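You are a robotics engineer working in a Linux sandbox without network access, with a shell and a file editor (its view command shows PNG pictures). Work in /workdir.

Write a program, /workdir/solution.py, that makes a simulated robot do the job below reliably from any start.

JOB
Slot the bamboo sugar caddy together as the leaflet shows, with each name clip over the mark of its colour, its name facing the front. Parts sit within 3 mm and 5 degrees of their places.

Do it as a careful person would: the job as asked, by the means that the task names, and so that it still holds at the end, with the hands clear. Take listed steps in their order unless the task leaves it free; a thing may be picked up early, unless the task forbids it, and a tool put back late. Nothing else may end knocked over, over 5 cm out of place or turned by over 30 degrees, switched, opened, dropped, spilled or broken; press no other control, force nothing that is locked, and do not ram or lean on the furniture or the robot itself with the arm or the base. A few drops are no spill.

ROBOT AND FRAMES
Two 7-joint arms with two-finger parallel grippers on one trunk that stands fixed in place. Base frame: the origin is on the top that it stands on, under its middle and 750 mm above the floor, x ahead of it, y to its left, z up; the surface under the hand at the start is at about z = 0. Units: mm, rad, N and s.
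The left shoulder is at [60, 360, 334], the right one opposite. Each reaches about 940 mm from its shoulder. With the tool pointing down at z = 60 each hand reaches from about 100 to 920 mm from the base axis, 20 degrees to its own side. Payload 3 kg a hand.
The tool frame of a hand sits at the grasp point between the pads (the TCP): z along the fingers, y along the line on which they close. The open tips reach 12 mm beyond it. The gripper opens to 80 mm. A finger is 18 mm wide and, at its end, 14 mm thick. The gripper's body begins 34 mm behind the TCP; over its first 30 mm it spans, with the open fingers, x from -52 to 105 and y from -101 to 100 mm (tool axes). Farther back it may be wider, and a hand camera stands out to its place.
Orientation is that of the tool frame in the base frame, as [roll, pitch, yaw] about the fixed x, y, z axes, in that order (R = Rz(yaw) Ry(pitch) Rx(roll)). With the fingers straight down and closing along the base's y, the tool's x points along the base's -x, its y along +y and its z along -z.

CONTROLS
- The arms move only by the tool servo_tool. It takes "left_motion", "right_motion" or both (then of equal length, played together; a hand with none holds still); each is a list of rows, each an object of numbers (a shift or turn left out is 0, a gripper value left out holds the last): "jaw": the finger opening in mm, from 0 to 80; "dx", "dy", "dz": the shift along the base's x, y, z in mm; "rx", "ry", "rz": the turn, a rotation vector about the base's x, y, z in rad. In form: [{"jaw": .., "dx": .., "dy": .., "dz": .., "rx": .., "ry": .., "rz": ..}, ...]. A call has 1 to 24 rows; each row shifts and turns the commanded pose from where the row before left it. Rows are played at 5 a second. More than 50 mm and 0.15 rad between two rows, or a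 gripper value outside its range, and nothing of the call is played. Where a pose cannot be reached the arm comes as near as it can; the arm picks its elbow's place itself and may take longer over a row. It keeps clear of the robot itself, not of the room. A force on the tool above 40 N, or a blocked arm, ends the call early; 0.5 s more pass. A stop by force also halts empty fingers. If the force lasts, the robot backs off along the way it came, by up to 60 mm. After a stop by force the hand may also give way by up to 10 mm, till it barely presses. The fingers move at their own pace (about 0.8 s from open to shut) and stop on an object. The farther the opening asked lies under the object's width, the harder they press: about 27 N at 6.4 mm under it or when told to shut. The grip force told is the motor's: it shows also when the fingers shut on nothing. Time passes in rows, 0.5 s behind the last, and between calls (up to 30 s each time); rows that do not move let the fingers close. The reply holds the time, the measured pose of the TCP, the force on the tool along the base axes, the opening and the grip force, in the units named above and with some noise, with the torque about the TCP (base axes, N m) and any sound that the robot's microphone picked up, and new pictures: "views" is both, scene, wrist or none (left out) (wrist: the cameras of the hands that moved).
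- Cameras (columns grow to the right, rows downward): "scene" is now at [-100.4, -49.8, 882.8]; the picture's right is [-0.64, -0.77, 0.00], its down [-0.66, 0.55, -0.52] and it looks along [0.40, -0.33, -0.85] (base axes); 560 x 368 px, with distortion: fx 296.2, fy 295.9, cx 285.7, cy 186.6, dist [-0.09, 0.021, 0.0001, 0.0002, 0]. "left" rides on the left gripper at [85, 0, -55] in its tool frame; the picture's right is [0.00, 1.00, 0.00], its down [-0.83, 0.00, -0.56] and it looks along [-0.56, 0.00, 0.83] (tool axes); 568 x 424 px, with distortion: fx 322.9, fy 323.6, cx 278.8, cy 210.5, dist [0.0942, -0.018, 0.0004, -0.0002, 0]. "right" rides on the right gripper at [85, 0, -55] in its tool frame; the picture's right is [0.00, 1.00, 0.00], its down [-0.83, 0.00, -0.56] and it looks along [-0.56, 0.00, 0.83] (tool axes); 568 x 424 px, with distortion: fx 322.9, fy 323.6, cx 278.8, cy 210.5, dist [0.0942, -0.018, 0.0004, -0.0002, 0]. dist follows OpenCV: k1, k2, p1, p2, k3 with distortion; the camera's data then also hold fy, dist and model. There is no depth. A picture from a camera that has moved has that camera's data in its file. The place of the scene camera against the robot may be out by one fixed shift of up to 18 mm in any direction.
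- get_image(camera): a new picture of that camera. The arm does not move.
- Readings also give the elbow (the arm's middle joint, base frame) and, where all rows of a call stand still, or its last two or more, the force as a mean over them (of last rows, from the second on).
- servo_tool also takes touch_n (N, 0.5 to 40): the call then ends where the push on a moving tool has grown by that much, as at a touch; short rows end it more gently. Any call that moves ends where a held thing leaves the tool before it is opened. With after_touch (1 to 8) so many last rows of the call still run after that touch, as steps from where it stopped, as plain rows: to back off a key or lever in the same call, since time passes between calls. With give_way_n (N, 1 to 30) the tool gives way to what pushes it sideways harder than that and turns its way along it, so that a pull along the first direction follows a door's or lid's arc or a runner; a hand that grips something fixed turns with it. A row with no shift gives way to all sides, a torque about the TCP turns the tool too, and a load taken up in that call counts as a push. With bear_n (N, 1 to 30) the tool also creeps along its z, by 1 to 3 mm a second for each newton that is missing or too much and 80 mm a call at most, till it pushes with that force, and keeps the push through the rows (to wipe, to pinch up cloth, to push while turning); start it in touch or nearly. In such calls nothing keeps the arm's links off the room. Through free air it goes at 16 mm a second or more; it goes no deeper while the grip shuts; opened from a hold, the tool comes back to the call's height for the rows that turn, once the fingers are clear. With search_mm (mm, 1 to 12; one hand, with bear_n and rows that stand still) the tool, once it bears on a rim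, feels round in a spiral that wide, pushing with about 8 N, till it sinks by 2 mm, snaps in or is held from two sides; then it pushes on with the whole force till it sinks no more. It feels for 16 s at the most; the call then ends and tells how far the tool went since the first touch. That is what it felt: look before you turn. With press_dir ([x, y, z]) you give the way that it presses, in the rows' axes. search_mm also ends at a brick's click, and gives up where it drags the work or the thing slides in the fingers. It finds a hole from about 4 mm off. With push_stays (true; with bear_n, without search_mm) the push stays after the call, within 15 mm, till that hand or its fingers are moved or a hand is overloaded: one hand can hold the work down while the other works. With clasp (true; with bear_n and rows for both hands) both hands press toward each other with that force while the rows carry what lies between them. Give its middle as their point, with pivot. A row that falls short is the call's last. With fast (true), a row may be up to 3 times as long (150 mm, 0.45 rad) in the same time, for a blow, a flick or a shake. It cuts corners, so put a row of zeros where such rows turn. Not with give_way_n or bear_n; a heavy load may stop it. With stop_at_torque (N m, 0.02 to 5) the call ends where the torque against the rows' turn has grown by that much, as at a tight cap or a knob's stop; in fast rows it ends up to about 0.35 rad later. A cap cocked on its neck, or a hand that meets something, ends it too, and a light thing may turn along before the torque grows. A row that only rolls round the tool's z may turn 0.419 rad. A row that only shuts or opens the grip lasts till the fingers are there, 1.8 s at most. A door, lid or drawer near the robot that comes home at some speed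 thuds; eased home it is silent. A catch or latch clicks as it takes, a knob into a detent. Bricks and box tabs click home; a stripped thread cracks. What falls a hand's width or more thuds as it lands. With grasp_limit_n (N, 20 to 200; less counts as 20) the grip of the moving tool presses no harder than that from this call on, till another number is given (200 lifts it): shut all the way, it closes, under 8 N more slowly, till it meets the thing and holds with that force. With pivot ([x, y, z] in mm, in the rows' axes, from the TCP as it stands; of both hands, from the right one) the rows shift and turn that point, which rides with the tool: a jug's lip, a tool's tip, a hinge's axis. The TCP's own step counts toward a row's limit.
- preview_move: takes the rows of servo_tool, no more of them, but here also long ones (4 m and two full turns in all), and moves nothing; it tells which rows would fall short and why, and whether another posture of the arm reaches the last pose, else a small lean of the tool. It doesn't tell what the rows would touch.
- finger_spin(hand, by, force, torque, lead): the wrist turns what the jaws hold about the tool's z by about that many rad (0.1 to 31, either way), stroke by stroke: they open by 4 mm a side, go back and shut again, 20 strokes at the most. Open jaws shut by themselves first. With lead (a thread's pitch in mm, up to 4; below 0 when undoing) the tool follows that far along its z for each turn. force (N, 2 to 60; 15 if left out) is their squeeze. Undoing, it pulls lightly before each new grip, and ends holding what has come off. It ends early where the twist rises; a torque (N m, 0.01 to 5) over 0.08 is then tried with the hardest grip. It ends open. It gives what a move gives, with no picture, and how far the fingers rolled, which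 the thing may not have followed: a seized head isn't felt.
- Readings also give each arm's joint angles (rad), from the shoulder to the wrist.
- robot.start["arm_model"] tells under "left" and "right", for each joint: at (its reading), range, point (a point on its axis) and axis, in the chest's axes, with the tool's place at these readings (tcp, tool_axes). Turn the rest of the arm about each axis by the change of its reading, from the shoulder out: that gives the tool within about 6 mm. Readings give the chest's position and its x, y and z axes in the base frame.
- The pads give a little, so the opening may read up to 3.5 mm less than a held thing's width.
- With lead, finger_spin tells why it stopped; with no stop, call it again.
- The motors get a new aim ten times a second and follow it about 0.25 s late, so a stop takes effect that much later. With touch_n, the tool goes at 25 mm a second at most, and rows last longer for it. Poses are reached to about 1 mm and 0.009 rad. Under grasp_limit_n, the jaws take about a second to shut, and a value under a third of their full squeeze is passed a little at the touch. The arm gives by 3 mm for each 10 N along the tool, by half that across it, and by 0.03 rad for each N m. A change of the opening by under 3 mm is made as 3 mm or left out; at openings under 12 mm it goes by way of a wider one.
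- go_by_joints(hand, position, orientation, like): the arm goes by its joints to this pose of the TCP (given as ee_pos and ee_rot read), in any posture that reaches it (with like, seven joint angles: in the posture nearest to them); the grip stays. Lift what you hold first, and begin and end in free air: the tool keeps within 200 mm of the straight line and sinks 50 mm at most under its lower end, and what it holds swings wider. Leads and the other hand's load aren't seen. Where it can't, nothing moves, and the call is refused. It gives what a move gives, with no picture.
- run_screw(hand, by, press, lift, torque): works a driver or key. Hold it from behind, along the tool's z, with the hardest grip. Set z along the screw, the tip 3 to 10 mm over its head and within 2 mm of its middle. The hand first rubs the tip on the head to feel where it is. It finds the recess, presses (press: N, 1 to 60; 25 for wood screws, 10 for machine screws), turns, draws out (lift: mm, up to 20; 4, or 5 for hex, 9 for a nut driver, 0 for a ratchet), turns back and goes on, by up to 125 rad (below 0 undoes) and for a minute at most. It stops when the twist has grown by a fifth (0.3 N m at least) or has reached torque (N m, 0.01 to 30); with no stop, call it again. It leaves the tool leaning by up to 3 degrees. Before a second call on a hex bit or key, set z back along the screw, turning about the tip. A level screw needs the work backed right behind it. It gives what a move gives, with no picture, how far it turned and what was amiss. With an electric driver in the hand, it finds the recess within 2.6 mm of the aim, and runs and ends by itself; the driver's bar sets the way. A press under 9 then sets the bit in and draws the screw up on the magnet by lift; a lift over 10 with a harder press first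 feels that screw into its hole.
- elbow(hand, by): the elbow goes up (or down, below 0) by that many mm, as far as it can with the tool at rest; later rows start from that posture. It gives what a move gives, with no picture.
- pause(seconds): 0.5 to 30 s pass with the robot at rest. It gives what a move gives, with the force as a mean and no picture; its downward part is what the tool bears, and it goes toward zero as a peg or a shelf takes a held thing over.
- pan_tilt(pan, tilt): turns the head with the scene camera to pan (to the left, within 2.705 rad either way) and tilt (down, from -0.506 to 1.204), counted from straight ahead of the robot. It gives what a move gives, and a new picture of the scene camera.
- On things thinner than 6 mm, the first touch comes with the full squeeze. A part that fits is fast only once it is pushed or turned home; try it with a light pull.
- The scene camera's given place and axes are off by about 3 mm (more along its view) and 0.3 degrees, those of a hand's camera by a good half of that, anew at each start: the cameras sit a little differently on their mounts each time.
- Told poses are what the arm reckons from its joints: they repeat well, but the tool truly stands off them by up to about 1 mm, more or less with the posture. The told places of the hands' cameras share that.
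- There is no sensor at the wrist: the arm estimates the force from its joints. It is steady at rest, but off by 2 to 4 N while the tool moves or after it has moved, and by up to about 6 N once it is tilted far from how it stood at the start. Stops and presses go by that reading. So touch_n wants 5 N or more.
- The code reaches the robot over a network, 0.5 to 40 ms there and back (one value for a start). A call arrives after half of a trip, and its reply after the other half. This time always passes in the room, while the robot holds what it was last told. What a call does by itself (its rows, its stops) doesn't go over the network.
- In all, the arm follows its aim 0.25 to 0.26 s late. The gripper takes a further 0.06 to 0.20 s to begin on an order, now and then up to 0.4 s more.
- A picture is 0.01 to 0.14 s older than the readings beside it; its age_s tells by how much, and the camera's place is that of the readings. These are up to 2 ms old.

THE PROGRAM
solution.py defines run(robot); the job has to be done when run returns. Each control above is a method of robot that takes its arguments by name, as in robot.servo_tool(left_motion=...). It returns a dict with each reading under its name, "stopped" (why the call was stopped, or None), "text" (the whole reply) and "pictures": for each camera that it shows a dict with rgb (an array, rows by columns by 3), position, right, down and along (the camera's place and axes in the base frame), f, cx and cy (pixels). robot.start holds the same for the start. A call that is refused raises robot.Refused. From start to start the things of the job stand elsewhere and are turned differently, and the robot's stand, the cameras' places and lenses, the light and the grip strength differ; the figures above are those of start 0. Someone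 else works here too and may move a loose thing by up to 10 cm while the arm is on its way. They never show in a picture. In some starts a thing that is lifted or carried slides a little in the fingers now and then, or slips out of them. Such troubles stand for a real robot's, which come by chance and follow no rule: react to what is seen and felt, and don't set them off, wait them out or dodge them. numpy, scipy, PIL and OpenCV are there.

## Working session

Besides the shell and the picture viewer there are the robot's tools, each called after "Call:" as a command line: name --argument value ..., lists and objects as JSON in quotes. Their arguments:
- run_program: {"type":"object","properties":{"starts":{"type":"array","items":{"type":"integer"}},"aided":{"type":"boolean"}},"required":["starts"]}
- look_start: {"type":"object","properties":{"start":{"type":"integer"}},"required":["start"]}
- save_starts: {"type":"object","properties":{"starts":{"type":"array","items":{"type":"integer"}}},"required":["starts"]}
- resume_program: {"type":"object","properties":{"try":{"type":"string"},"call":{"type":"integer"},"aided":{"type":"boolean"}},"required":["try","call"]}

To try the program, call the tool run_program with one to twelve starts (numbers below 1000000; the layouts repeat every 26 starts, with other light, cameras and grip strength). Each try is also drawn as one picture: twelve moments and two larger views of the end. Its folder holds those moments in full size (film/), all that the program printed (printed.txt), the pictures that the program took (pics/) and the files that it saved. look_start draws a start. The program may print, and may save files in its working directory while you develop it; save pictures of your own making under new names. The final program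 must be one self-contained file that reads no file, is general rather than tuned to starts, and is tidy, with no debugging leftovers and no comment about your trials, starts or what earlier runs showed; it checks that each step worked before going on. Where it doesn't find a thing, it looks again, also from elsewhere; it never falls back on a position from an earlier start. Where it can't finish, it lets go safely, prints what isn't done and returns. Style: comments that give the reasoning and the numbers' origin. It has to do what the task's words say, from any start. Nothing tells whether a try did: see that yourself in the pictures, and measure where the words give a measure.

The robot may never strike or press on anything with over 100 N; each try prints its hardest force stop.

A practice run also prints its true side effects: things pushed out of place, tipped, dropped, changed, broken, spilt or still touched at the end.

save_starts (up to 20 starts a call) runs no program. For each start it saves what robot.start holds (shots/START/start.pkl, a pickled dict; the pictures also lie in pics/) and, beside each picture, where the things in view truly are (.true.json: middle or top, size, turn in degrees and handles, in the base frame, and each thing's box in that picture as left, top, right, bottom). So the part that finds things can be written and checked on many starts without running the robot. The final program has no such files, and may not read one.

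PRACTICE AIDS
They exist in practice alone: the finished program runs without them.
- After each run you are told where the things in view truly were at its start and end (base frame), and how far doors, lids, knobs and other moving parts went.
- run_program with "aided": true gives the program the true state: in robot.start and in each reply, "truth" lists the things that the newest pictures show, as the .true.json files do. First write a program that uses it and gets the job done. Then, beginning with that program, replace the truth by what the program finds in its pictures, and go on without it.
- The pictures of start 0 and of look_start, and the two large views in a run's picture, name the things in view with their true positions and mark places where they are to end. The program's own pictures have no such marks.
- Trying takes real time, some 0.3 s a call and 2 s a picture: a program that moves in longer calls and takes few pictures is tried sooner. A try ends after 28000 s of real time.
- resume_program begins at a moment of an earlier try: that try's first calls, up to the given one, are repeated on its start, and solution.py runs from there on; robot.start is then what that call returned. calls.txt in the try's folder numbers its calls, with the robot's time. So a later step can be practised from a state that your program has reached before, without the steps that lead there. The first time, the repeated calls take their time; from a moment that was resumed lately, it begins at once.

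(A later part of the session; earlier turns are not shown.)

View /workdir/pics/m.png

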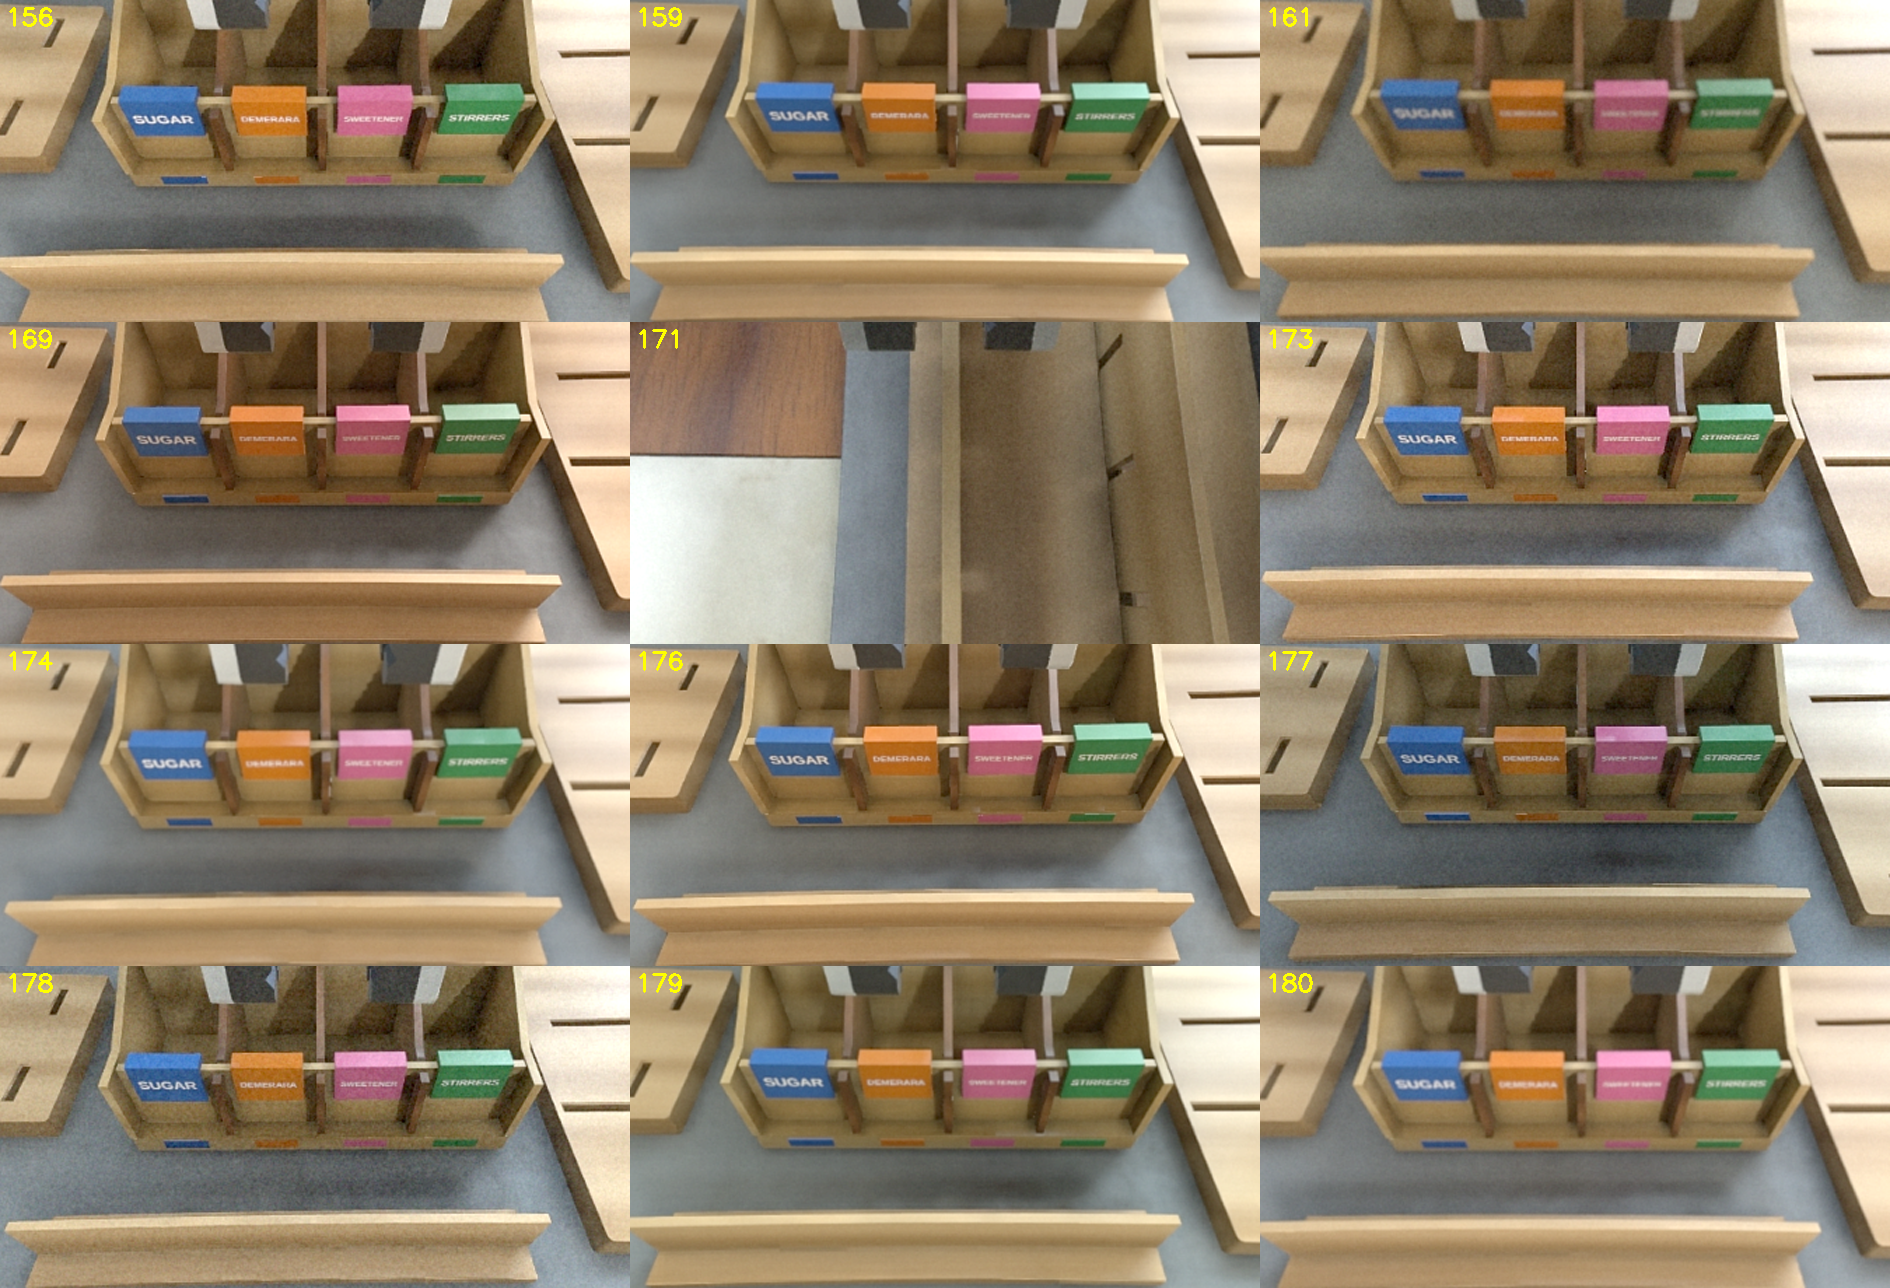

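```bash
cd /workdir && cat src/p8_job.py
```

```text
# ---------------------------------------------------------------- the job

Grip = collections.namedtuple("Grip", "fuss at width")   # `at`: the TCP in the part's frame
Plan = collections.namedtuple("Plan", "cost grip seat short pick place")
Rescue = collections.namedtuple("Rescue", "cost grip roll opening way pick")   # how a fallen part is taken

EYE = np.array([85.0, 0, -55])    # the hand camera in the tool's axes
EYE_DIP = 55.7                    # with the fingers down it looks down by this many degrees
SPREAD = 10                       # the jaws open this much wider than a part

MEETING = (450, 50, 380)          # where a part goes from hand to hand: over the counter, and high above its things
ASIDE = np.array([0, -300.0, 0])  # how far from there the right hand has room to turn; the left one's place is mirrored
BACK = flat(0, 0, -60)            # where a hand waits before it takes a part from the other, in its own axes

TOLERANCE = 3.0                   # the job allows a part to sit this many mm off its place
SEEN = 0.45                       # of the edge points of a thing that is there, more than this lie on edges
FOUND = 0.55                      # the same for a part that may be anywhere: the best of many poses has more by chance

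IN_SLOT = (2, 0.7, 1, 0.01, 0.005, 0.005)      # the play of a part in its holder or seat
STANDING = (2, 0.7, 0.05, 0.01, 1e-4, 0.005)   # the same, with its height taken as known
IN_JAWS = (0.01, 1.5, 0.01, 1e-4, 1e-4, 0.015)  # how the shutting jaws shift and turn it
IN_HAND = (1.5, 1, 2, 0.003, 0.03, 0.01)        # how it may have slid between the pads
ASKEW = (3, 3, 3, 0.03, 0.03, 0.03)             # how far off it may be after a fall or in a makeshift grip


def tint(rgb):
    """A colour's direction away from grey: the same in light and in shade."""
    c = np.log(rgb) - np.log(rgb).mean()
    return c / (norm(c) + 0.1)


def tool_pose(x, z, turn, lean):
    return flat(x, 0, z, turn) @ pose(R=rot(1, math.radians(lean)) @ DOWN)


def camera_pose(target, distance, bearing, dip, roll=0, up=0):
    """The tool's pose that has the target `up` degrees above the middle of its camera's picture."""
    sight = rot(2, math.radians(bearing)) @ rot(1, math.radians(dip))
    R = sight @ rot(0, math.radians(roll)) @ rot(1, math.radians(up - EYE_DIP)) @ DOWN
    return pose(target - distance * sight[:, 0] - R @ EYE, R)


def face_grips(top, xs, depths, width=PLATE):
    """Grips by the two faces, at xs along the part and with the TCP at the depths under its top.

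    Off the middle the part's own weight may turn it between the pads, and a shallow grip forgives
    less sliding, so both count as fuss. A lean about the closing line helps the arm's reach.
    """
    return [Grip((x / 20) ** 2 + 0.5 * (depths[0] - deep) + (lean / 20) ** 2,
                 tool_pose(side * x, top - deep, turn, lean), width)
            for lean in (0, 8, -8, 16, -16, 24, -24, 32, 40) for x in xs for side in ((1, -1) if x else (1,))
            for deep in depths for turn in (0, 180)]


def end_grips(clear):
    """Grips of a clip by its ends, the tips `clear` mm above the rail; a clip stands only 5 mm above it."""
    return [Grip(15 + (lean / 20) ** 2, tool_pose(0, clear + 2.5 * math.tan(math.radians(abs(lean))), turn, lean)
                 @ flat(0, 0, -TIP), 40.0) for lean in (0, 10, -10, 18, -18, 25, -25) for turn in (90, -90)]


def rim_grips(shape):
    """Makeshift grips of a plate by its faces, from every direction that the plate itself leaves open."""
    (x0, _, z0), (x1, _, z1) = shape.bounds + [[8], [-8]]
    slab, grips = shape.slabs[0], []
    for spot in grid(np.eye(4), np.linspace(x0, x1, 9), [0], np.linspace(z0, z1, int((z1 - z0) / 20) + 3)):
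        if slab.hides(np.eye(4), spot + (0, 50, 0), np.array([spot - (0, 50, 0)]))[0]:
            fuss = 10 + (norm(spot - shape.bounds.mean(0)) / 50) ** 2
            grips += [Grip(fuss + short / 2, tool_pose(*spot[::2], turn, lean) @ flat(0, 0, -short), PLATE)
                      for lean in range(0, 360, 20) for turn in (0, 180) for short in (0, 7)]
    return [grip for grip in grips if gap(grip.at, HOUSING, shape.points) > 8]


def cross_grips(spans, leans=(0, 10, 20, 30), turns=(0, 180)):
    """Makeshift grips of a plate that lies flat, from either face, across the spans (x, z, width).

    The tips reach the plate's middle plane. Leaning, they hold it only with their corners, which let it swing.
    """
    return [Grip(12 + (x / 50) ** 2 + (lean / 15) ** 2 * (1 + abs(x) / 30),
                 pose((x, 0, z), rot(0, side * math.pi / 2)) @ tool_pose(0, 0, turn, way * lean)
                 @ flat(9 * math.tan(math.radians(way * lean)), 0, -TIP), width)
            for x, z, width in spans for lean in leans for way in ((1, -1) if lean else (1,))
            for side in (1, -1) for turn in turns]


def wall_grips(height):
    """Across a wall between its slots or, if the jaws are too narrow for that, with a tip's corner in a slot."""
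    if height < 80:
        return cross_grips([(side * x, height / 2, height) for x in (29, 87, 104) for side in (1, -1)])
    return cross_grips([(0, 0.75 * height, height / 2)], [45])


def fin_grips():
    """Across a fin's middle or low step or, where the hand has room only along the fin, across a tab."""
    return (cross_grips([(0, 37.5, 75), (82, 25, 50)])
            + cross_grips([(x, -11, 30) for x in (-42, 42)], (0, 10), (90, -90)))


class Part(Thing):
    """A part of the kit. It first meets the caddy `entry` above its seat; from `drop` above
    the seat down it is guided so well that it may be let go and slides home by its weight."""

    def __init__(self, name, shape, holder, home, grips, across, entry, drop, seats=()):
        super().__init__(name, shape, holder, home)
        self.holder, self.home = holder, home
        self.grips, self.entry, self.drop, self.seats = grips, entry, drop, seats
        self.makeshifts = across + rim_grips(shape) if across else []
        self.bounds = shape.bounds
        self.rim = grid(np.eye(4), np.linspace(*self.bounds[:, 0], 9), [0], self.bounds[:, 2])
        self.grip = None       # the grip with which it was last taken to be fitted
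        self.awkward = False   # whether it is held with a makeshift grip
        self.fallen = None     # where (x, y) it was missed, or last seen after that fall
        self.views = []        # the pictures in which it was seen there

    def righting(self, grip, roll):
        """The tool's poses for a grip of the leaning part, before and after it is rolled up about its lowest edge."""
        points = apply(self.T, self.shape.points)
        foot, spot = points[points[:, 2].argmin()], (self.T @ grip.at)[:3, 3]
        after = nudge(np.r_[foot, roll * self.T[:3, 0]]) @ pose(-foot) @ self.T @ grip.at
        # Before, the plate passes midway between the tips. That keeps the upper finger off what it leans on.
        spot[:2] += (after[:2, 3] - spot[:2]) * TIP / max(spot[2] - foot[2], TIP)
        return pose(spot, after[:3, :3]), after


class Moved(Trouble):
    """The base, a holder or the rail is not where it was."""

    def __init__(self, stand):
        super().__init__(f"the {stand.name} is not where it was")
        self.stand = stand


class Unreachable(Trouble):
    """No posture of the arm will do."""


class Lost(Exception):
    """A step cannot be done, and trying again would not help."""


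class Job:
    def __init__(self, robot):
        self.robot, self.scene = robot, Scene()
        self.arm, self.lookout = Arm(robot, "right"), Arm(robot, "left")
        self.base = Thing("caddy base", base_shape())
        self.fin_holder = Thing("fin holder", Shape(block(150, 190, 18)))
        self.wall_holder = Thing("wall holder", Shape(block(270, 274, 18)))
        self.rail = Thing("clip rail", Shape(block(270, 40, 7), Slab(box(-135, 135, 7, 40), PLATE)))
        # Homes are the holders' slots, measured like the shapes. A fin first meets the caddy with its tabs,
        # a wall and the sign at the top of the sides there, and a clip with its long leg.
        self.fins = [Part(f"fin {i + 1}", fin_shape(), self.fin_holder, flat(0, y, 18), face_grips(75, [0], [8]),
                          fin_grips(), entry=11, drop=4, seats=[flat(0, place, FLOOR)])
                     for i, (y, place) in enumerate(zip((65, 0, -65), FIN_PLACES[::-1]))]
        self.walls = [Part(f"{name} cross wall", wall_shape(height), self.wall_holder, flat(x, 0, 5, 90),
                           face_grips(height, [0, 29, 43, 72, 87], [8, 3]), wall_grips(height),
                           entry, drop, seats=[flat(place, 0, FLOOR, deg) for deg in (90, -90)])
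                      for name, height, entry, drop, x, place in (("high", 100, 135, 40, -115, -82),
                                                                  ("middle", 75, 78, 32, -35, 0),
                                                                  ("low", 50, 50, 28, 115, 82))]
        self.sign = Part("header sign", sign_shape(), self.wall_holder, flat(45, 0, 5, 90),
                         face_grips(54, [0, 30, 60, 85], [10, 3]),
                         cross_grips([(x, 27, 54) for x in range(-100, 101, 25)]),
                         entry=34, drop=8, seats=[flat(-82, 0, 117, deg) for deg in (90, -90)])
        self.clips = [Part("name clip", clip_shape(), self.rail, flat(x, 0, 40),
                           face_grips(5, [0], [8, 4, 0], 11.5) + end_grips(0.7), [], entry=24, drop=10)
                      for x in (-105, -35, 35, 105)]
        self.parts = [*self.fins, *self.walls, self.sign, *self.clips]
        self.vouched = []     # stands that were thought to have moved in this step, but had not
        self.posted = False   # whether the left camera stands over the work
        self.rear = -140.0    # the elbow keeps ahead of this x: behind the robot are a wall and a window
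        self.vantages = itertools.cycle([(0, 0), (50, 70), (-40, -60)])   # a failed survey is redone from elsewhere

    # ------------------------------------------------------------ getting about

    def obstacles(self, but=None):
        """Points on all that stands on the board: the upper edges, and a curtain down from them."""
        edges = [placed(t.shape.edges, t.T) for t in self.scene.things
                 if t is not but and t.on not in (self.arm.hand, self.lookout.hand)]
        tops = [rows[rows[:, 2:, 2].max(1) > 0.3, 0] for rows in edges]
        if not tops:
            return np.array([[0.0, 0, 0]])
        points = np.concatenate([np.concatenate(tops) - (0, 0, down) for down in range(0, 180, 8)])
        return points[points[:, 2] > 0]

    def load(self, arm=None):
        return next((p for p in self.parts if p.on is (arm or self.arm).hand), None)

    def feel(self):
        """Makes sure that the fingers still have their part, if any, between them."""
        for arm in (self.arm, self.lookout):
            part = self.load(arm)
            if part and arm.width < arm.gripped / 2:
                part.fallen = apply(part.T, part.bounds.mean(0))[:2]
                part.on, part.at, part.sure, part.awkward = part.holder, part.home, False, False
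                raise Trouble("it has slipped from the fingers")

    def bulk(self):
        return Bulk(self.arm.width, self.load())

    def rise(self):
        """Lifts the right hand till it and its load are 25 mm above the highest thing on the board."""
        lack = self.obstacles()[:, 2].max() + 25 - apply(self.arm.aim, self.bulk().points)[:, 2].min()
        through = lack < 3 or self.arm.move(raised(self.arm.aim, lack), step=30)
        self.feel()
        if not through:
            raise Trouble("the hand was stopped on its way up")

    def make_way(self):
        """Moves the left hand up and over to its own side, out of the right arm's way."""
        T, self.posted = self.lookout.aim, False
        if T[1, 3] < 250:
            up = pose((*T[:2, 3], max(T[2, 3], 370)), T[:3, :3])
            self.lookout.move(up, pose((540, 260, 370), T[:3, :3]))
        if self.lookout.hand.T[1, 3] < 150:
            raise Trouble("the left hand cannot make way")

    def travel(self, q):
        self.make_way()
        for stop in route(self.arm.q, q, self.bulk(), self.obstacles()[::3], self.rear):
            self.arm.swing(stop)
        self.arm.rest()

    def look(self, target, distance, dips, bearings, sights=None):
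        """A picture of the target from the easiest of the given directions (degrees), earlier ones preferred.

        Above all, nothing should hide the points `sights`.
        """
        points, options = self.obstacles()[::3], []
        for (i, dip), (j, bearing), back in itertools.product(enumerate(dips), enumerate(bearings), (0, 100)):
            T = camera_pose(target, distance + back, bearing, dip)
            Q = postures(T)
            if len(Q) and self.bulk().gap(T, points) > 35:
                cost = strain(Q, self.rear) + 0.2 * norm(Q - self.arm.q, axis=1)
                hidden = 0 if sights is None else self.scene.hidden(apply(T, EYE), sights)
                options.append((cost.min() + i + 0.3 * j + back / 12 + 100 * hidden, Q[cost.argmin()]))
        if not options:
            raise Unreachable("there is no place to look from")
        self.travel(min(options, key=lambda o: o[0])[1])
        return self.arm.view()

    def look_down(self, x, y):
        return self.look((x, y, 0), 430, (88, 78, 68), (0, 90, -90, 45, -45, 135, -135))

    def look_at_front(self, sights=None):
        bearings = heading(self.base.T) + 180 + np.array([0, 15, -15, 30, -30, 50, -50])
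        return self.look(apply(self.base.T, np.array([FRONT, 0, 30])), 275, (54, 61, 68, 75), bearings, sights)

    def post_lookout(self, T):
        """Brings the left camera to where it sees the caddy and the face of a part at T.

        The hand that holds a plate sees it edge on, and so cannot tell how it has slid between the pads.
        """
        target, busy, options = self.base.T[:3, 3] + (0, 0, 130), skeleton(self.arm.q), []
        for bearing, distance, roll in itertools.product(range(205, 270, 15), (470, 550), (0, 30, 60, 90)):
            Q = postures(MIRROR @ camera_pose(target, distance, bearing, 29, roll, 8) @ MIRROR)
            if len(Q):
                cost = strain(Q, self.rear) + 0.2 * norm(Q - self.lookout.q, axis=1)
                q = Q[cost.argmin()]
                room = norm(skeleton(q)[:, None] * (1, -1, 1) - busy, axis=2).min() - 140
                askew = math.cos(math.radians(bearing - heading(T)))
                if room > 40:
                    options.append((cost.min() + 10 * askew ** 2 + distance / 50 + (max(90 - room, 0) / 15) ** 2, q))
        if options:
            self.lookout.swing(min(options, key=lambda o: o[0])[1])
            self.lookout.rest()
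            self.posted = True

    # ------------------------------------------------------------ finding

    def survey(self):
< truncated lines 272-655 >
...w(part.holder, view)
        self.scene.track([view], part, IN_HAND, (0, -10))
        if self.sink(part, part.holder.T @ part.home, step=4) > 6:
            raise Trouble("it does not go back into its holder")
        self.release(part, part.holder, part.home)
        self.rise()

    def let_go(self):
        """Frees the hands after a step has failed: a part goes back, or else is set down where it hangs."""
        part = self.load()
        if part and not part.awkward:
            with contextlib.suppress(Lost):
                self.insist(self.put_back, part, tries=3)
        for arm in (self.arm, self.lookout):
            if part := self.load(arm):
                arm.move(raised(arm.aim, -part.T[2, 3] - 100), step=5, touch_n=7)
                arm.grip(arm.width + SPREAD)
                part.hand_over(None)
                arm.move(raised(arm.aim @ BACK, 60), step=15)

    # ------------------------------------------------------------ a part that has fallen

    @staticmethod
    def go_betweens(part, grip):
        """The left hand's grips that leave room for the right one, both with that grip and with the one for fitting."""
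        hand, grips = Bulk(PLATE + SPREAD), [g for g in part.makeshifts if g.width == PLATE]
        for right in (grip, part.grip):
            points = apply(right.at, Bulk(right.width + SPREAD).points)
            # The hands point 70 degrees apart or more, so that each arm can come from its own side.
            grips = [g for g in grips if g.at[:3, 2] @ right.at[:3, 2] < 0.35 and hand.gap(g.at, points) > 6]
        return grips

    def surroundings(self, part):
        """Points on the things near a fallen part, points that fill the holders, and a height that clears them all."""
        others = self.obstacles(but=part)
        solid = [apply(stand.T, filled(stand.shape.bounds[None])) for stand in (self.fin_holder, self.wall_holder)]
        near = [points[norm(points[:, :2] - part.fallen, axis=1) < 350] for points in (others, np.concatenate(solid))]
        return *near, self.obstacles()[:, 2].max() + 25

    def plan_fetch(self, part):
        """The easiest way to take a fallen part; where there is none, its grip is None."""
        (others, solid, top), own = self.surroundings(part), apply(part.T, part.shape.points)
        floor, best = own[:, 2].min(), Rescue(40, *[None] * 5)
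        # A plate that leans by up to 45 degrees may also be taken between level jaws, which first push it upright.
        lean = math.atan(-part.T[2, 1] / part.T[2, 2])
        for roll, grip in itertools.product((0, lean), sorted(part.grips + part.makeshifts, key=lambda g: g.fuss)):
            fuss = grip.fuss + 10 * abs(roll)
            if fuss >= best.cost or (roll and (grip.width > PLATE or abs(roll) > math.pi / 4)):
                continue
            (tool, upright), opening = part.righting(grip, roll), grip.width + SPREAD + 2 * TIP * abs(math.tan(roll))
            if tool[2, 2] > -0.2 or gap(tool, HOUSING, own) < 6:
                continue
            # The fingers slide along the faces that they are to grip, as straight from above as these allow.
            way = np.array([0, 0, 1]) - tool[2, 1] * tool[:3, 1] - 0.2 * tool[:3, 2]
            way /= norm(way)
            above, hand = pose(45 * way) @ tool, Bulk(min(opening, 80))
            body, tips = (apply(tool, points)[:, 2].min() for points in (filled(HOUSING), hand.points))
            if body < BOARD + 4 or tips < floor - 1 or gap(tool, HOUSING, np.concatenate([others, solid])) < 4:
                continue
            # The shut fingers would meet whatever else stands between the open ones.
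            room = min(hand.gap(tool, others), hand.gap(upright, others), Bulk(grip.width).gap(tool, others))
            if room < 0.5 or hand.gap(above, np.concatenate([others, own])) < 3 or (roll and hand.gap(tool, own) < 1):
                continue
            load = apply(inv(grip.at), part.rim)
            (down, q), (up, _) = (column(T, (0, 0, top - floor), self.rear, load) for T in (above, upright))
            cost, usual = fuss + max(down, up) + max(2.5 - room, 0), any(grip is g for g in part.grips)
            if cost < min(best.cost, fuss + 15) and (usual or self.go_betweens(part, grip)):
                best = Rescue(cost, grip, roll, opening, way, q)
        return best

    def make_room(self, part):
        """Takes away the plate that stands nearest to a fallen one, if that is what keeps the hand from it.

        A fin goes to its seat, for the fins' order is free. Any other goes to a free slot of its holder.
        """
        def room(thing):
            return gap(thing.T, thing.shape.bounds[None], apply(part.T, part.shape.points))

        mates = [p for p in self.parts if p.holder is part.holder and p not in self.clips]
        other = min((p for p in mates if p.on is p.holder), key=room, default=None)
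        if other in self.fins:
            if room(other) < 104 and room(self.base) > 0:   # the hand reaches 104 mm to either side
                return self.insist(self.fit_in, other)
        elif other:
            for gone in [p for p in mates if p.on is not p.holder]:
                # The sign is too long for a wall's slot, and stands over it on the holder's top.
                home = other.at = raised(gone.home, 13 if other is self.sign else 0)
                helps, other.at = room(other) > 15 and self.plan_fetch(part).grip, other.home
                if helps and (plan := self.plan(other, home)).grip:
                    self.pick(other, plan)
                    gone.home, other.home = other.home, home
                    return self.insist(self.put_back, other)
        raise Lost(f"the hand cannot get at the {part.name} where it has fallen")

    def fetch(self, part):
        """Picks up a part from where it has fallen."""
        arm, (_, grip, roll, opening, way, q), part.sure = self.arm, self.plan_fetch(part), False
        if not grip:
            self.make_room(part)
            raise Trouble("it lay where the hand had no room")
        self.travel(q)
        if arm.move(pose(45 * way) @ part.righting(grip, roll)[0], step=25, jaw=opening):
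            self.scene.fit([*part.views, arm.view()], {part: ASKEW}, (7, 5, 3, 2))
            tool, upright = part.righting(grip, roll)
            arm.move(pose(20 * way) @ tool, tool, step=5, touch_n=7)
            if (arm.hand.T - tool)[:3, 3] @ way < 2:
                if grip.width > 20:   # across the part, the tips go on down to what it lies on
                    arm.move(pose(-5 * way) @ tool, step=1.5, touch_n=5)
                elif roll:
                    arm.move(upright, step=4, touch_n=5)
                arm.grip(0)
                if abs(arm.width - grip.width) < 2.5:
                    part.at = upright @ inv(grip.at)
                    part.hand_over(arm.hand)
                    part.sure, part.fallen, part.awkward = True, None, all(grip is not g for g in part.grips)
                    arm.move(raised(arm.aim, 28), step=7)
                    return self.rise()
                arm.grip(opening)
            arm.move(pose(45 * way) @ arm.aim, step=10)
        for grips in (part.grips, part.makeshifts):
            grips[:] = [g._replace(fuss=g.fuss + 5) if g is grip else g for g in grips]
        raise Trouble("the fingers get no hold of it")

    def plan_meeting(self, part, giver, taker, grips):
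        """The part's pose at the meeting, the taker's grip, and the posture aside from which either arm comes."""
        def way_in(arm, tool):
            # Each hand points toward the other's side, so that the arms keep to their own, and stays high up.
            T = arm.mirror @ tool @ arm.mirror
            if T[1, 2] < 0.25 or apply(tool, Bulk(80).points)[:, 2].min() < 220:
                return math.inf, None
            return column(T, ASIDE, self.rear, apply(arm.mirror @ inv(tool) @ at, part.rim))

        def parts_freely(leaving, tool, staying, other):
            """Whether the hand at `tool`, opened, can back off and move aside from the other one and the part."""
            points = np.concatenate([apply(other, Bulk(staying).points), apply(at, part.shape.points)])
            hand, aside = Bulk(80 if leaving > 20 else 30), np.sign(-tool[1, 2]) * np.array([0, 1, 0])
            return all(hand.gap(pose(s * aside) @ tool @ BACK, points) > 15 for s in range(0, 400, 25))

        hold, meetings, options = inv(part.at), [], []
        for R in Rotation.random(400, 0).as_matrix():
            at = pose(MEETING - R @ part.bounds.mean(0), R)
            meetings.append((*way_in(giver, at @ hold), at))
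        for cost, q, at in sorted(meetings, key=lambda m: m[0])[:60]:
            for grip in sorted(grips, key=lambda g: g.fuss)[:30]:
                more, q_taker = way_in(taker, at @ grip.at @ BACK)
                options.append((grip.fuss + cost + more, cost + more, at, grip, q, q_taker))
        for _, cost, at, grip, q, q_taker in sorted(options, key=lambda o: o[0]):
            if (cost < 20 and parts_freely(grip.width, at @ grip.at, giver.width, at @ hold)
                    and parts_freely(giver.width, at @ hold, grip.width, at @ grip.at)):
                return at, grip, {giver: q, taker: q_taker}
        raise Lost(f"the hands cannot pass the {part.name} between them")

    def pass_on(self, part, giver, taker, grips):
        """Passes a part from one hand to the other. Each turns on its own side and then comes straight across."""
        at, grip, aside = self.plan_meeting(part, giver, taker, grips)
        self.travel(aside[self.arm])
        self.lookout.swing(aside[self.lookout])
        try:
            giver.move(at @ inv(part.at))
            taker.move(at @ grip.at @ BACK, jaw=grip.width + 2 * SPREAD)
            self.feel()
            self.scene.fit([taker.view(giver)], {part: IN_JAWS}, (14, 9, 6, 4, 3))
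            tool = part.T @ grip.at
            taker.move(tool @ flat(0, 0, -35), tool, step=5, touch_n=7)
            if norm(apart(tool, taker.hand.T)[:3]) < 3:
                taker.grip(0)
                if abs(taker.width - grip.width) < 2.5:
                    part.on, part.at = taker.hand, inv(grip.at)
            empty = giver if part.on is taker.hand else taker
            empty.grip(empty.width + 2 * SPREAD)
            empty.move(empty.aim @ BACK, step=10)
        finally:
            for arm in (giver, taker):
                arm.move(pose(apply(arm.mirror, ASIDE)) @ arm.aim)
        self.feel()
        if part.on is not taker.hand:
            raise Trouble("the other hand gets no hold of it")

    def regrip(self, part):
        """Trades a makeshift grip for the one that suits the part's seat, by way of the left hand."""
        if part is self.load():
            self.pass_on(part, self.arm, self.lookout, self.go_betweens(part, Grip(0, inv(part.at), self.arm.width)))
        self.pass_on(part, self.lookout, self.arm, [part.grip])
        part.awkward = False

    # ------------------------------------------------------------ the whole job

    def insist(self, step, *arguments, tries=7):
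        """Takes a step till it works out. Between the tries it finds again what someone has moved."""
        trouble, self.vouched = None, []
        for _ in range(tries):
            try:
                if trouble:
                    self.rise()
                if isinstance(trouble, Moved):
                    self.refind(trouble.stand)
                return step(*arguments)
            except Trouble as new:
                trouble = new
                subject = next((a.name for a in arguments if isinstance(a, Part)), "pictures")
                print(f"Trouble with the {subject}: {trouble}")
        raise Lost(trouble)

    def fit_in(self, part, within=TOLERANCE):
        """Brings a part into its seat, from wherever it is, unless it is within so many mm of it."""
        if not part.sure:
            (self.seek if part.on else self.hunt)(part)
        if self.off(part) < within:
            return
        if part.on is None:
            self.fetch(part)
        if part.awkward:
            self.regrip(part)
        if part is self.load() and not self.plan(part).grip:
            self.put_back(part)
        plan = self.plan(part)
        if part.on is self.rail and plan.cost > 8:
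            self.rearrange(part)
            plan = self.plan(part)
        if not plan.grip:
            raise Lost("the hand cannot reach it or its place")
        if part is not self.load():
            try:
                self.pick(part, plan)
            except Moved:
                raise
            except Trouble:
                # It may now sit askew on an end of its slot, so it is measured anew, and other grips get a chance.
                part.sure = False
                part.grips = [g._replace(fuss=g.fuss + 2) if g is plan.grip else g for g in part.grips]
                raise
        self.insert(part, plan)
        self.check(part)

    def inspect(self, clips):
        """Measures the clips from the front, where a shift along the wall shows best."""
        view = self.look_at_front()
        self.follow(self.base, view)
        for clip in clips:
            clip.sure = self.scene.track([view], clip, IN_SLOT, (0,)) > SEEN

    def attempt(self, part, within=TOLERANCE):
        """Fits a part that others need not wait for. If that cannot be done, it frees the hands and says so."""
        try:
            self.insist(self.fit_in, part, within)
        except Lost as reason:
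            print(f"The {part.name} is left out for now: {reason}")
            self.let_go()
            self.rise()
            return False
        return True

    def work(self):
        self.insist(self.survey)
        # The leaflet's order. Each plate slots over those before it, so the job ends with one that fails.
        for part in [*self.fins, *self.walls, self.sign]:
            self.insist(self.fit_in, part)
        self.insist(self.read_marks)
        # The caddy's high back is what stands in the hand's way, so the clip farthest from it goes first.
        back = apply(self.base.T, np.array([-FRONT, 0, 0]))
        clips = sorted(self.clips, key=lambda c: -norm(c.T[:3, 3] - back))
        # Nothing stops a clip along its wall, so one that is seen to be 2 mm off is set again.
        for _ in range(3):
            clips = [clip for clip in clips if self.attempt(clip, 2)]
            self.insist(self.inspect, clips)
            if all(self.off(clip) < 2 for clip in clips):
                return


def run(robot):
    job = Job(robot)
    try:
        job.work()
    except (Trouble, Lost, robot.Refused) as reason:
        print(f"The job is broken off: {reason}")
        job.let_go()
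        job.arm.move(raised(job.arm.aim, 50))
    undone = [part.name for part in job.parts if job.off(part) >= TOLERANCE]
    print(f"Not in place: {', '.join(undone)}." if undone else "All parts were seen in their places.")
```

```bash
cd /workdir && sed -n 270,470p src/p8_job.py
```

```text
    def survey(self):
        """Finds base, holders and rail in the right arm's work area, and trues the camera on them."""
        # Three pictures cover the area. A fourth, from farther out, shows what stands close behind the caddy.
        dx, dy = next(self.vantages)
        views = [self.look_down(x + dx, y + dy) for x, y in ((360, -190), (360, -460), (360, -730), (520, -460))]
        stands = (self.base, self.wall_holder, self.rail, self.fin_holder)   # the dark fins show least, so come last
        self.scene.things, self.arm.camera.at = [], np.eye(4)
        for stand in stands:
            self.scene.things += [stand] + [p for p in self.parts if p.on is stand]
            self.scene.search(views, stand, (380, -460), (250, 500))
        # The walls and the sign share one holder; their heights and lengths tell which stands in which slot.
        plates = [*self.walls, self.sign]
        self.scene.choose(views, plates, itertools.permutations(plate.home for plate in plates))
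        for plate in plates:
            plate.home = plate.at
        # The holders stand on a board at the counter's front edge, 580 mm from its back.
        self.rear = (self.fin_holder.T[0, 3] + self.wall_holder.T[0, 3]) / 2 - 555
        # The close looks come from the other side, so the camera's error shifts things the other way in them.
        first = [stand.at for stand in stands]
        names, front = self.read_names(), self.look_at_front()
        self.follow(self.base, front, trued=False)
        for stand, at in zip(stands, first):
            halfway = at @ nudge(apart(at, stand.at) / 2)
            stand.at = raised(halfway, BOARD - halfway[2, 3])
        free = {**{stand: ON_BOARD for stand in stands}, self.arm.camera: MOUNT}
        self.scene.fit([*views, names, front], free, (8, 6, 4, 3, 2, 2))
        for seen, stand in [([names], self.rail), ([front], self.base), *[(views, stand) for stand in stands]]:
            if self.scene.share(seen, stand) < SEEN:
                raise Trouble(f"the pictures disagree about the {stand.name}")

    def patch(self, view, points):
        """The colours of the points."""
        if view.open_to(points, self.scene.bodies()).mean() < 0.9:
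            raise Trouble("a clip or a mark is out of sight")
        return view.sample(view.rgb, view.project(points)[None])[0] + 1

    def read_names(self):
        """Reads each clip's colour, and turns its frame so that the lettered face is at -y."""
        side = -1 if apply(inv(self.rail.T), self.base.T[:3, 3])[1] > 0 else 1
        bearing = heading(self.rail.T) - 90 * side
        view = self.look(apply(self.rail.T, np.array([0, 0, 35])), 270, (50, 58), bearing + np.array([0, 20, -20]))
        self.follow(self.rail, view, trued=False)
        for clip in self.clips:
            x = clip.at[0, 3]
            face = self.patch(view, grid(self.rail.T @ flat(x, 0, 40), range(-16, 17), [6 * side], range(-13, 1)))
            clip.colour = np.median(self.patch(view, grid(clip.T, range(-14, 15, 2), (-2, 0, 2), [5.2])), 0)
            # White letters make a part of the face much paler than the rest of it.
            pale = face.min(1) / face.max(1)
            lettered = np.percentile(pale, 92) - np.percentile(pale, 25) > 0.1
            clip.at = clip.home = flat(x, 0, 40, 0 if lettered == (side < 0) else 180)
        return view

    def read_marks(self):
        """Gives each clip its seat: over the mark whose colour is most like its own."""
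        def spots():
            return [grid(self.base.T, [FRONT + 0.5], range(y - 9, y + 10, 2), (6.5, 8, 9.5)) for y in BAYS]

        view = self.look_at_front(np.concatenate(spots()))
        self.follow(self.base, view)
        marks = [np.median(self.patch(view, points), 0) for points in spots()]
        unlike = np.array([[norm(tint(c.colour) - tint(m)) for m in marks] for c in self.clips])
        order = min(itertools.permutations(range(4)), key=lambda o: unlike[range(4), o].sum())
        for clip, i in zip(self.clips, order):
            clip.seats = [flat(82, BAYS[i], FLOOR + 50, 90)]

    def follow(self, stand, view, trued=True):
        """Brings the place of the base, a holder or the rail up to date; raises Moved if it has left it."""
        if self.scene.support([view], self.scene.riders(stand))[1] < 60:
            return   # too few of its edge points are in sight to tell anything
        # Till the camera is trued, its error may show a thing some 15 mm off from one side to the other.
        before, spans, slack = (stand.at, NUDGED, 6) if trued else (stand.at, (17, 17, 7, 0, 0, 0), 22)
        self.scene.snap([view], stand, spans)
        self.scene.fit([view], {stand: NEARBY})
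        if norm(apart(before, stand.at)[:2]) > slack or self.scene.agreement([view], stand) < 0.35:
            stand.at = before
            if stand not in self.vouched:
                raise Moved(stand)

    def refind(self, stand):
        """Looks for a stand within 160 mm of its last place, from above and then from either side."""
        before, views = stand.at, []
        for aside in (0, 120, -120):
            views.append(self.look_down(before[0, 3], before[1, 3] + aside))
            self.scene.search(views, stand, before[:2, 3], (160, 160))
            if norm(apart(before, stand.at) / (4, 4, 4, 1, 1, 0.03)) < 1:
                # It has not moved: the picture that said so was too dark, and will be so again on the next try.
                return self.vouched.append(stand)
            if self.scene.share(views, stand) > SEEN:
                return
            stand.at = before
        raise Trouble(f"the {stand.name} is not to be found")

    def spot(self, part, views):
        """Measures a part that has dropped to the pose it is given, or has stuck up to 30 mm above that."""
        at = part.at
        share = self.scene.track(views, part, IN_SLOT, (0, 10, 20, 30))
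        part.sure = share > SEEN
        if part not in self.clips and self.off(part) < TOLERANCE:
            part.at = at   # its slots place a plate better than the pictures do
        return share

    def seek(self, part):
        """Looks whether a part is in its seat or in its holder; if need be, once more from higher up."""
        for dips in ((55, 65, 75), (80, 88)):
            finds = []
            for stand, at in ((self.base, part.seats[0]), (part.holder, part.home)):
                part.on, part.at, part.sure = stand, at, False
                view = self.look(part.T[:3, 3], 330, dips, heading(part.T) + np.array([90, -90, 60, -60, 120, -120]))
                self.follow(stand, view)
                if stand is self.rail:   # a clip may stand anywhere on it that the others leave free
                    ways = [way for way in np.arange(-120, 121, 2) - at[0, 3]
                            if all(abs(way - other) > 38 for other in self.neighbours(part))]
                    self.scene.choose([view], [part], [[flat(way, 0) @ at] for way in ways])
                finds.append((self.spot(part, [view]), stand, part.at))
                part.sure = False
            # An empty seat has edges much like the part's, so the better of the two matches counts.
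            share, part.on, part.at = max(finds, key=lambda find: find[0])
            part.sure = share > FOUND
            if part.sure:
                break
        # A part that has fallen onto its holder may stand beside its slot, and still match it in good part.
        if not part.sure or (part.fallen is not None and self.off(part) >= TOLERANCE):
            self.hunt(part)

    def hunt(self, part):
        """Looks from all round for a part that has fallen: where it was last, then by its holder and the caddy."""
        self.arm.grip(80)   # shut fingers stand in the middle of the picture
        finds = []
        for middle in [m for m in (part.fallen, part.holder.T[:2, 3], self.base.T[:2, 3]) if m is not None]:
            part.on, part.at, views = part.holder, part.home, []
            for bearing in range(0, 360, 90):
                with contextlib.suppress(Unreachable):
                    views.append(self.look((*middle, 30), 280 + part.bounds[1, 0], (65, 73),
                                           bearing + np.array([0, 25, -25])))
            part.hand_over(None)
            self.scene.hunt(views, part, middle, 130 + part.bounds[1, 0])
            finds.append((self.scene.share(views, part), part.at, views))
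            if finds[-1][0] > FOUND + 0.1:   # so clear a match is not bettered elsewhere
                break
        share, part.at, part.views = max(finds, key=lambda find: find[0])
        if share < FOUND:
            part.on, part.at = part.holder, part.home
            raise Lost(f"the {part.name} is nowhere to be seen")
        part.sure, part.fallen = True, apply(part.T, part.bounds.mean(0))[:2]
        part.hand_over(self.base)   # it may have fallen right into its seat
        if self.off(part) >= TOLERANCE:
            part.hand_over(None)

    def neighbours(self, clip):
        """How far along the rail the other clips stand from this one."""
        return [c.at[0, 3] - clip.at[0, 3] for c in self.clips if c.on is self.rail and c is not clip]

    def off(self, part):
        """By how many mm the part's corners at most stand off their places in the caddy.

        Slots and sides leave a plate less play along itself than a picture can tell, so that counts for clips only.
        """
        if part.on is not self.base or not part.sure:
            return math.inf
        rim, counts = part.rim, (part in self.clips, 1, 1)
        return min(norm((apply(inv(seat) @ part.at, rim) - rim) * counts, axis=1).max() for seat in part.seats)

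    # ------------------------------------------------------------ planning a part's way

    def landing(self, part, T, grip, points, drop=0):
        """Cost, top posture and release height for the hand that holds the part at T."""
        tool = T @ grip.at
        # The part travels 25 mm above the highest thing on the board.
        rise = points[:, 2].max() + 25 - T[2, 3] - part.bounds[0, 2]
        cost, q = column(tool, (0, 0, rise), self.rear, apply(inv(grip.at), part.rim))
        best = (math.inf, 0)
        if cost < 40:
            near = points[(norm(points[:, :2] - tool[:2, 3], axis=1) < 200) & (points[:, 2] > tool[2, 3] - 45)]
            near = np.concatenate([near, points[:1]])
            for short in range(0, drop + 1, 2):
                body, tips = (gap(raised(tool, short), b, near) for b in (HOUSING, finger_boxes(grip.width + SPREAD)))
                if body > 2.5 and tips > 0.4:
                    best = min(best, ((max(6 - body, 0) / 2) ** 2 + max(2.5 - tips, 0) ** 2 + short / 25, short))
                if body > 6 and tips > 2.5:
                    break
        return cost + best[0], q, best[1]

    def plan(self, part, home=None):
        """The grip and the seat with which the part is taken and put in with the least strain.

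        With `home`, it goes to that pose in its holder instead. Where there is no way, the grip is None.
        """
        stand, seats, drop = (self.base, part.seats, part.drop) if home is None else (part.holder, [home], 0)
        points, held = self.obstacles(but=part), part is self.load()
        best = Plan(40, *[None] * 5)
        for grip in [Grip(0, inv(part.at), self.arm.width)] if held else sorted(part.grips, key=lambda g: g.fuss):
            if grip.fuss >= best.cost or (not held and gap(grip.at, HOUSING, part.shape.points) < 6):
                continue
            cost, pick, _ = (0, self.arm.q, 0) if held else self.landing(part, part.T, grip, points)
            for seat in seats:
                if grip.fuss + cost < best.cost:
                    more, place, short = self.landing(part, stand.T @ seat, grip, points, drop)
                    if more < math.inf:
                        total = grip.fuss + cost + more + 0.1 * norm(place - pick)
                        best = min(best, Plan(total, grip, seat, short, pick, place), key=lambda p: p.cost)
```

```bash
cd /workdir && sed -n 470,660p src/p8_job.py
```

```text
                        best = min(best, Plan(total, grip, seat, short, pick, place), key=lambda p: p.cost)
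        return best

    # ------------------------------------------------------------ handling a part

    def straddle(self, part, grip, q):
        """Brings the open fingers down on either side of a standing part, from the posture q above it."""
        arm = self.arm
        self.travel(q)
        self.follow(part.on, arm.view())
        if not arm.move(raised(part.T @ grip.at, 45), jaw=grip.width + SPREAD):
            raise Trouble("the hand was stopped above it")
        view = arm.view()
        self.follow(part.on, view)
        # Edge on, a plate's height shows only in its width, and the dark slot under it adds to that.
        self.scene.fit([view], {part: STANDING}, (6, 4))
        part.sure = self.scene.track([view], part, STANDING, (0,), spans=(4, 0, 0, 0, 0, 0)) > SEEN
        if not part.sure:
            raise Trouble("it does not stand where it did")
        arm.move(part.T @ grip.at, step=5, touch_n=7)
        if (arm.hand.T - part.T @ grip.at)[2, 3] > 2:
            raise Trouble("the fingers met something")

    def rearrange(self, clip):
        """Makes a clip easier to fit: pushes it to an end of the rail, turns it round on it, or both.

        With the caddy close to the rail, the hand has room across the rail only beyond the caddy's corner,
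        and only leaning away from it. That lean may be just the wrong one for the clip's seat.
        """
        here, others, about, offers = clip.at, self.neighbours(clip), flat(0, 0, 0, 180), []
        for way in (0, -115 - here[0, 3], 115 - here[0, 3]):
            if way == 0 or not any(min(way, 0) - 45 < other < max(way, 0) + 45 for other in others):
                clip.at, toll = flat(way, 0) @ here, 3 if way else 0
                offers.append((toll + self.plan(clip).cost, way, False))
                toll += 3 + self.plan(clip, clip.at @ about).cost
                clip.at = clip.at @ about
                offers.append((toll + self.plan(clip).cost, way, True))
        clip.at = here
        _, way, turn = min(offers)
        if way:
            self.shunt(clip, way)
        if turn and (plan := self.plan(clip, clip.at @ about)).grip:
            self.pick(clip, plan)
            clip.home = plan.seat
            self.put_back(clip)

    def shunt(self, clip, way):
        """Pushes a clip that many mm along the rail."""
        arm, points, pushes = self.arm, self.obstacles(but=clip), []
        for grip in end_grips(1.8):   # a tip that rubs on the rail would drag it along
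            stops = [self.landing(clip, self.rail.T @ flat(x, 0) @ clip.at, grip, points)
                     for x in np.linspace(0, way, 5)]
            pushes.append((grip.fuss + max(stop[0] for stop in stops), grip, stops[0][1]))
        cost, grip, q = min(pushes, key=lambda p: p[0])
        if cost == math.inf:
            return
        self.straddle(clip, grip, q)
        # One open finger does the pushing, once it has closed the gap of half the spread.
        along, play, begin = self.rail.T[:3, 0] * np.sign(way), SPREAD / 2, arm.hand.T[:3, 3]
        arm.move(pose(along * (abs(way) + play)) @ arm.aim, step=5, touch_n=7)
        gone = max((arm.hand.T[:3, 3] - begin) @ along - play, 0)
        clip.at = clip.home = flat(gone * np.sign(way), 0) @ clip.at
        arm.move(pose(-play * along) @ arm.aim)
        self.rise()

    def pick(self, part, plan):
        """Grips a part and lifts it. If it slides on the way out of its slot, it is set back and let go."""
        arm = self.arm
        self.straddle(part, plan.grip, plan.pick)
        part.grip = plan.grip
        arm.grip(0)
        stood, low, width = (part.on, part.at), arm.aim, arm.width
        if abs(width - plan.grip.width) < 2.5:
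            part.hand_over(arm.hand)
            self.scene.fit([arm.view()], {part: IN_JAWS}, (14, 9, 6, 4, 3))
            # The opening is steady to 0.1 mm, and pads that hold only by their ends give more than that.
            if arm.move(raised(low, 28), step=7) and arm.width > width - 0.15:
                return self.rise()
            if arm.width > 2:
                arm.move(low, step=4, touch_n=6)
                if (arm.hand.T - low)[2, 3] < 3:   # had it slid, it would have touched down sooner
                    return self.rise()
        arm.grip(plan.grip.width + SPREAD)
        part.on, part.at = stood
        raise Trouble("it slips from the fingers")

    def side_views(self):
        """The left camera's picture, trued on the caddy, so that what it shows is measured against that."""
        if not self.posted:
            return []
        view, caddy = self.lookout.view(self.arm), self.scene.riders(self.base)
        self.scene.snap([view], self.lookout.camera, (0, 0, 0, 0.012, 0.012, 0), caddy)
        self.scene.fit([view], {self.lookout.camera: MOUNT}, things=caddy)
        return [view]

    def gauge(self, part):
        """Measures how the held part hangs over the caddy."""
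        self.feel()
        own = self.arm.view()
        self.follow(self.base, own)
        self.scene.fit([own], {part: IN_JAWS}, (9, 6, 4))
        self.scene.track([own, *self.side_views()], part, IN_HAND, (0, -10, -20))

    def sink(self, part, T, step=2.5):
        """Lowers the held part to the pose T, and returns by how much it falls short.

        A brush with a bevel ends a move too, so it goes on for as long as it gets deeper by more than
        the arm gives.
        """
        while True:
            before = part.T[2, 3]
            through = self.arm.move(T @ inv(part.at), step=step, touch_n=15)
            self.feel()
            height = part.T[2, 3]
            if through or height - T[2, 3] < 2.5 or before - height < 2.5:
                return height - T[2, 3]

    def enter(self, part, plan, aside):
        """Feeds the held part into its slots, `aside` off its middle; False if it has caught."""
        arm = self.arm

        def above(height, along=0.0, slant=0.0):
            return self.base.T @ plan.seat @ pose((along + aside, 0, height), rot(1, slant))

        # A wall has about a millimetre of play between the sides. If an end lands on one, the wall turns
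        # between the pads and wedges. So it goes in on a slant, one end 8 mm ahead of the other, each
        # kept 1.2 mm towards the middle as it passes the side's top.
        shy, slant = (1.2, 0.035) if part in self.walls else (0, 0)
        # The high wall stands in line with the sign's slots, so its ends meet the sides at their roots.
        gate = SIGN_ROOT - FLOOR if part is self.walls[0] else part.entry
        if not arm.move(above(part.entry + 10, -shy, slant) @ inv(part.at), step=25):
            raise Trouble("it was stopped above the caddy")
        self.gauge(part)
        arm.move(above(part.entry + 7, -shy, slant) @ inv(part.at), step=5)
        for height, along, tilt in ((-1, -shy, slant), (-1, shy, slant), (-6, shy, 0), (-8, 0, 0)):
            if self.sink(part, above(gate + height, along, tilt)) > 3:
                return False
        if part not in self.clips:
            before = part.at
            self.scene.track(self.side_views(), part, IN_HAND, (0,))
            if abs(apart(before, part.at)[4]) * part.bounds[1, 0] > 3:
                return False
            part.at = before
        # If the hand has room to go all the way, it aims 2 mm past the seat; the arm's give takes that up with 7 N.
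        depth = plan.short or -2
        return depth + self.sink(part, above(depth), step=4) < part.drop + 3

    def insert(self, part, plan):
        arm = self.arm
        self.travel(plan.place)
        self.post_lookout(self.base.T @ plan.seat)
        self.gauge(part)
        for aside in (0, 0, 1, -1):
            if self.enter(part, plan, aside):
                return self.release(part, self.base, plan.seat)
            arm.move(raised(arm.aim, (self.base.T @ plan.seat)[2, 3] + part.entry + 20 - part.T[2, 3]), step=8)
            self.gauge(part)
        raise Trouble("it does not go in")

    def release(self, part, stand, at):
        self.arm.grip(self.arm.width + SPREAD)
        part.on, part.at = stand, at
        self.arm.move(raised(self.arm.aim, 40), step=15)

    def check(self, part):
        """Looks whether a part that was let go has slid home."""
        own, part.sure = self.arm.view(), False
        self.follow(self.base, own)
        self.spot(part, [own, *self.side_views()])
        self.rise()
        if self.off(part) >= TOLERANCE:
            part.sure = False   # so it gets a second look, from elsewhere, before it is taken out again
            raise Trouble("it is not seen to slide home")

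    def put_back(self, part):
        """Sets the held part into its holder, unless it has slipped from the fingers meanwhile."""
        if part is not self.load():
            return
        plan = self.plan(part, part.home)
        if not plan.grip:
            raise Trouble("there is no way back to its holder")
        self.travel(plan.place)
        self.follow(part.holder, self.arm.view())
        self.arm.move(raised(part.holder.T @ part.home, 45) @ inv(part.at), step=25)
        view = self.arm.view()
        self.follow(part.holder, view)
        self.scene.track([view], part, IN_HAND, (0, -10))
        if self.sink(part, part.holder.T @ part.home, step=4) > 6:
            raise Trouble("it does not go back into its holder")
        self.release(part, part.holder, part.home)
        self.rise()
```

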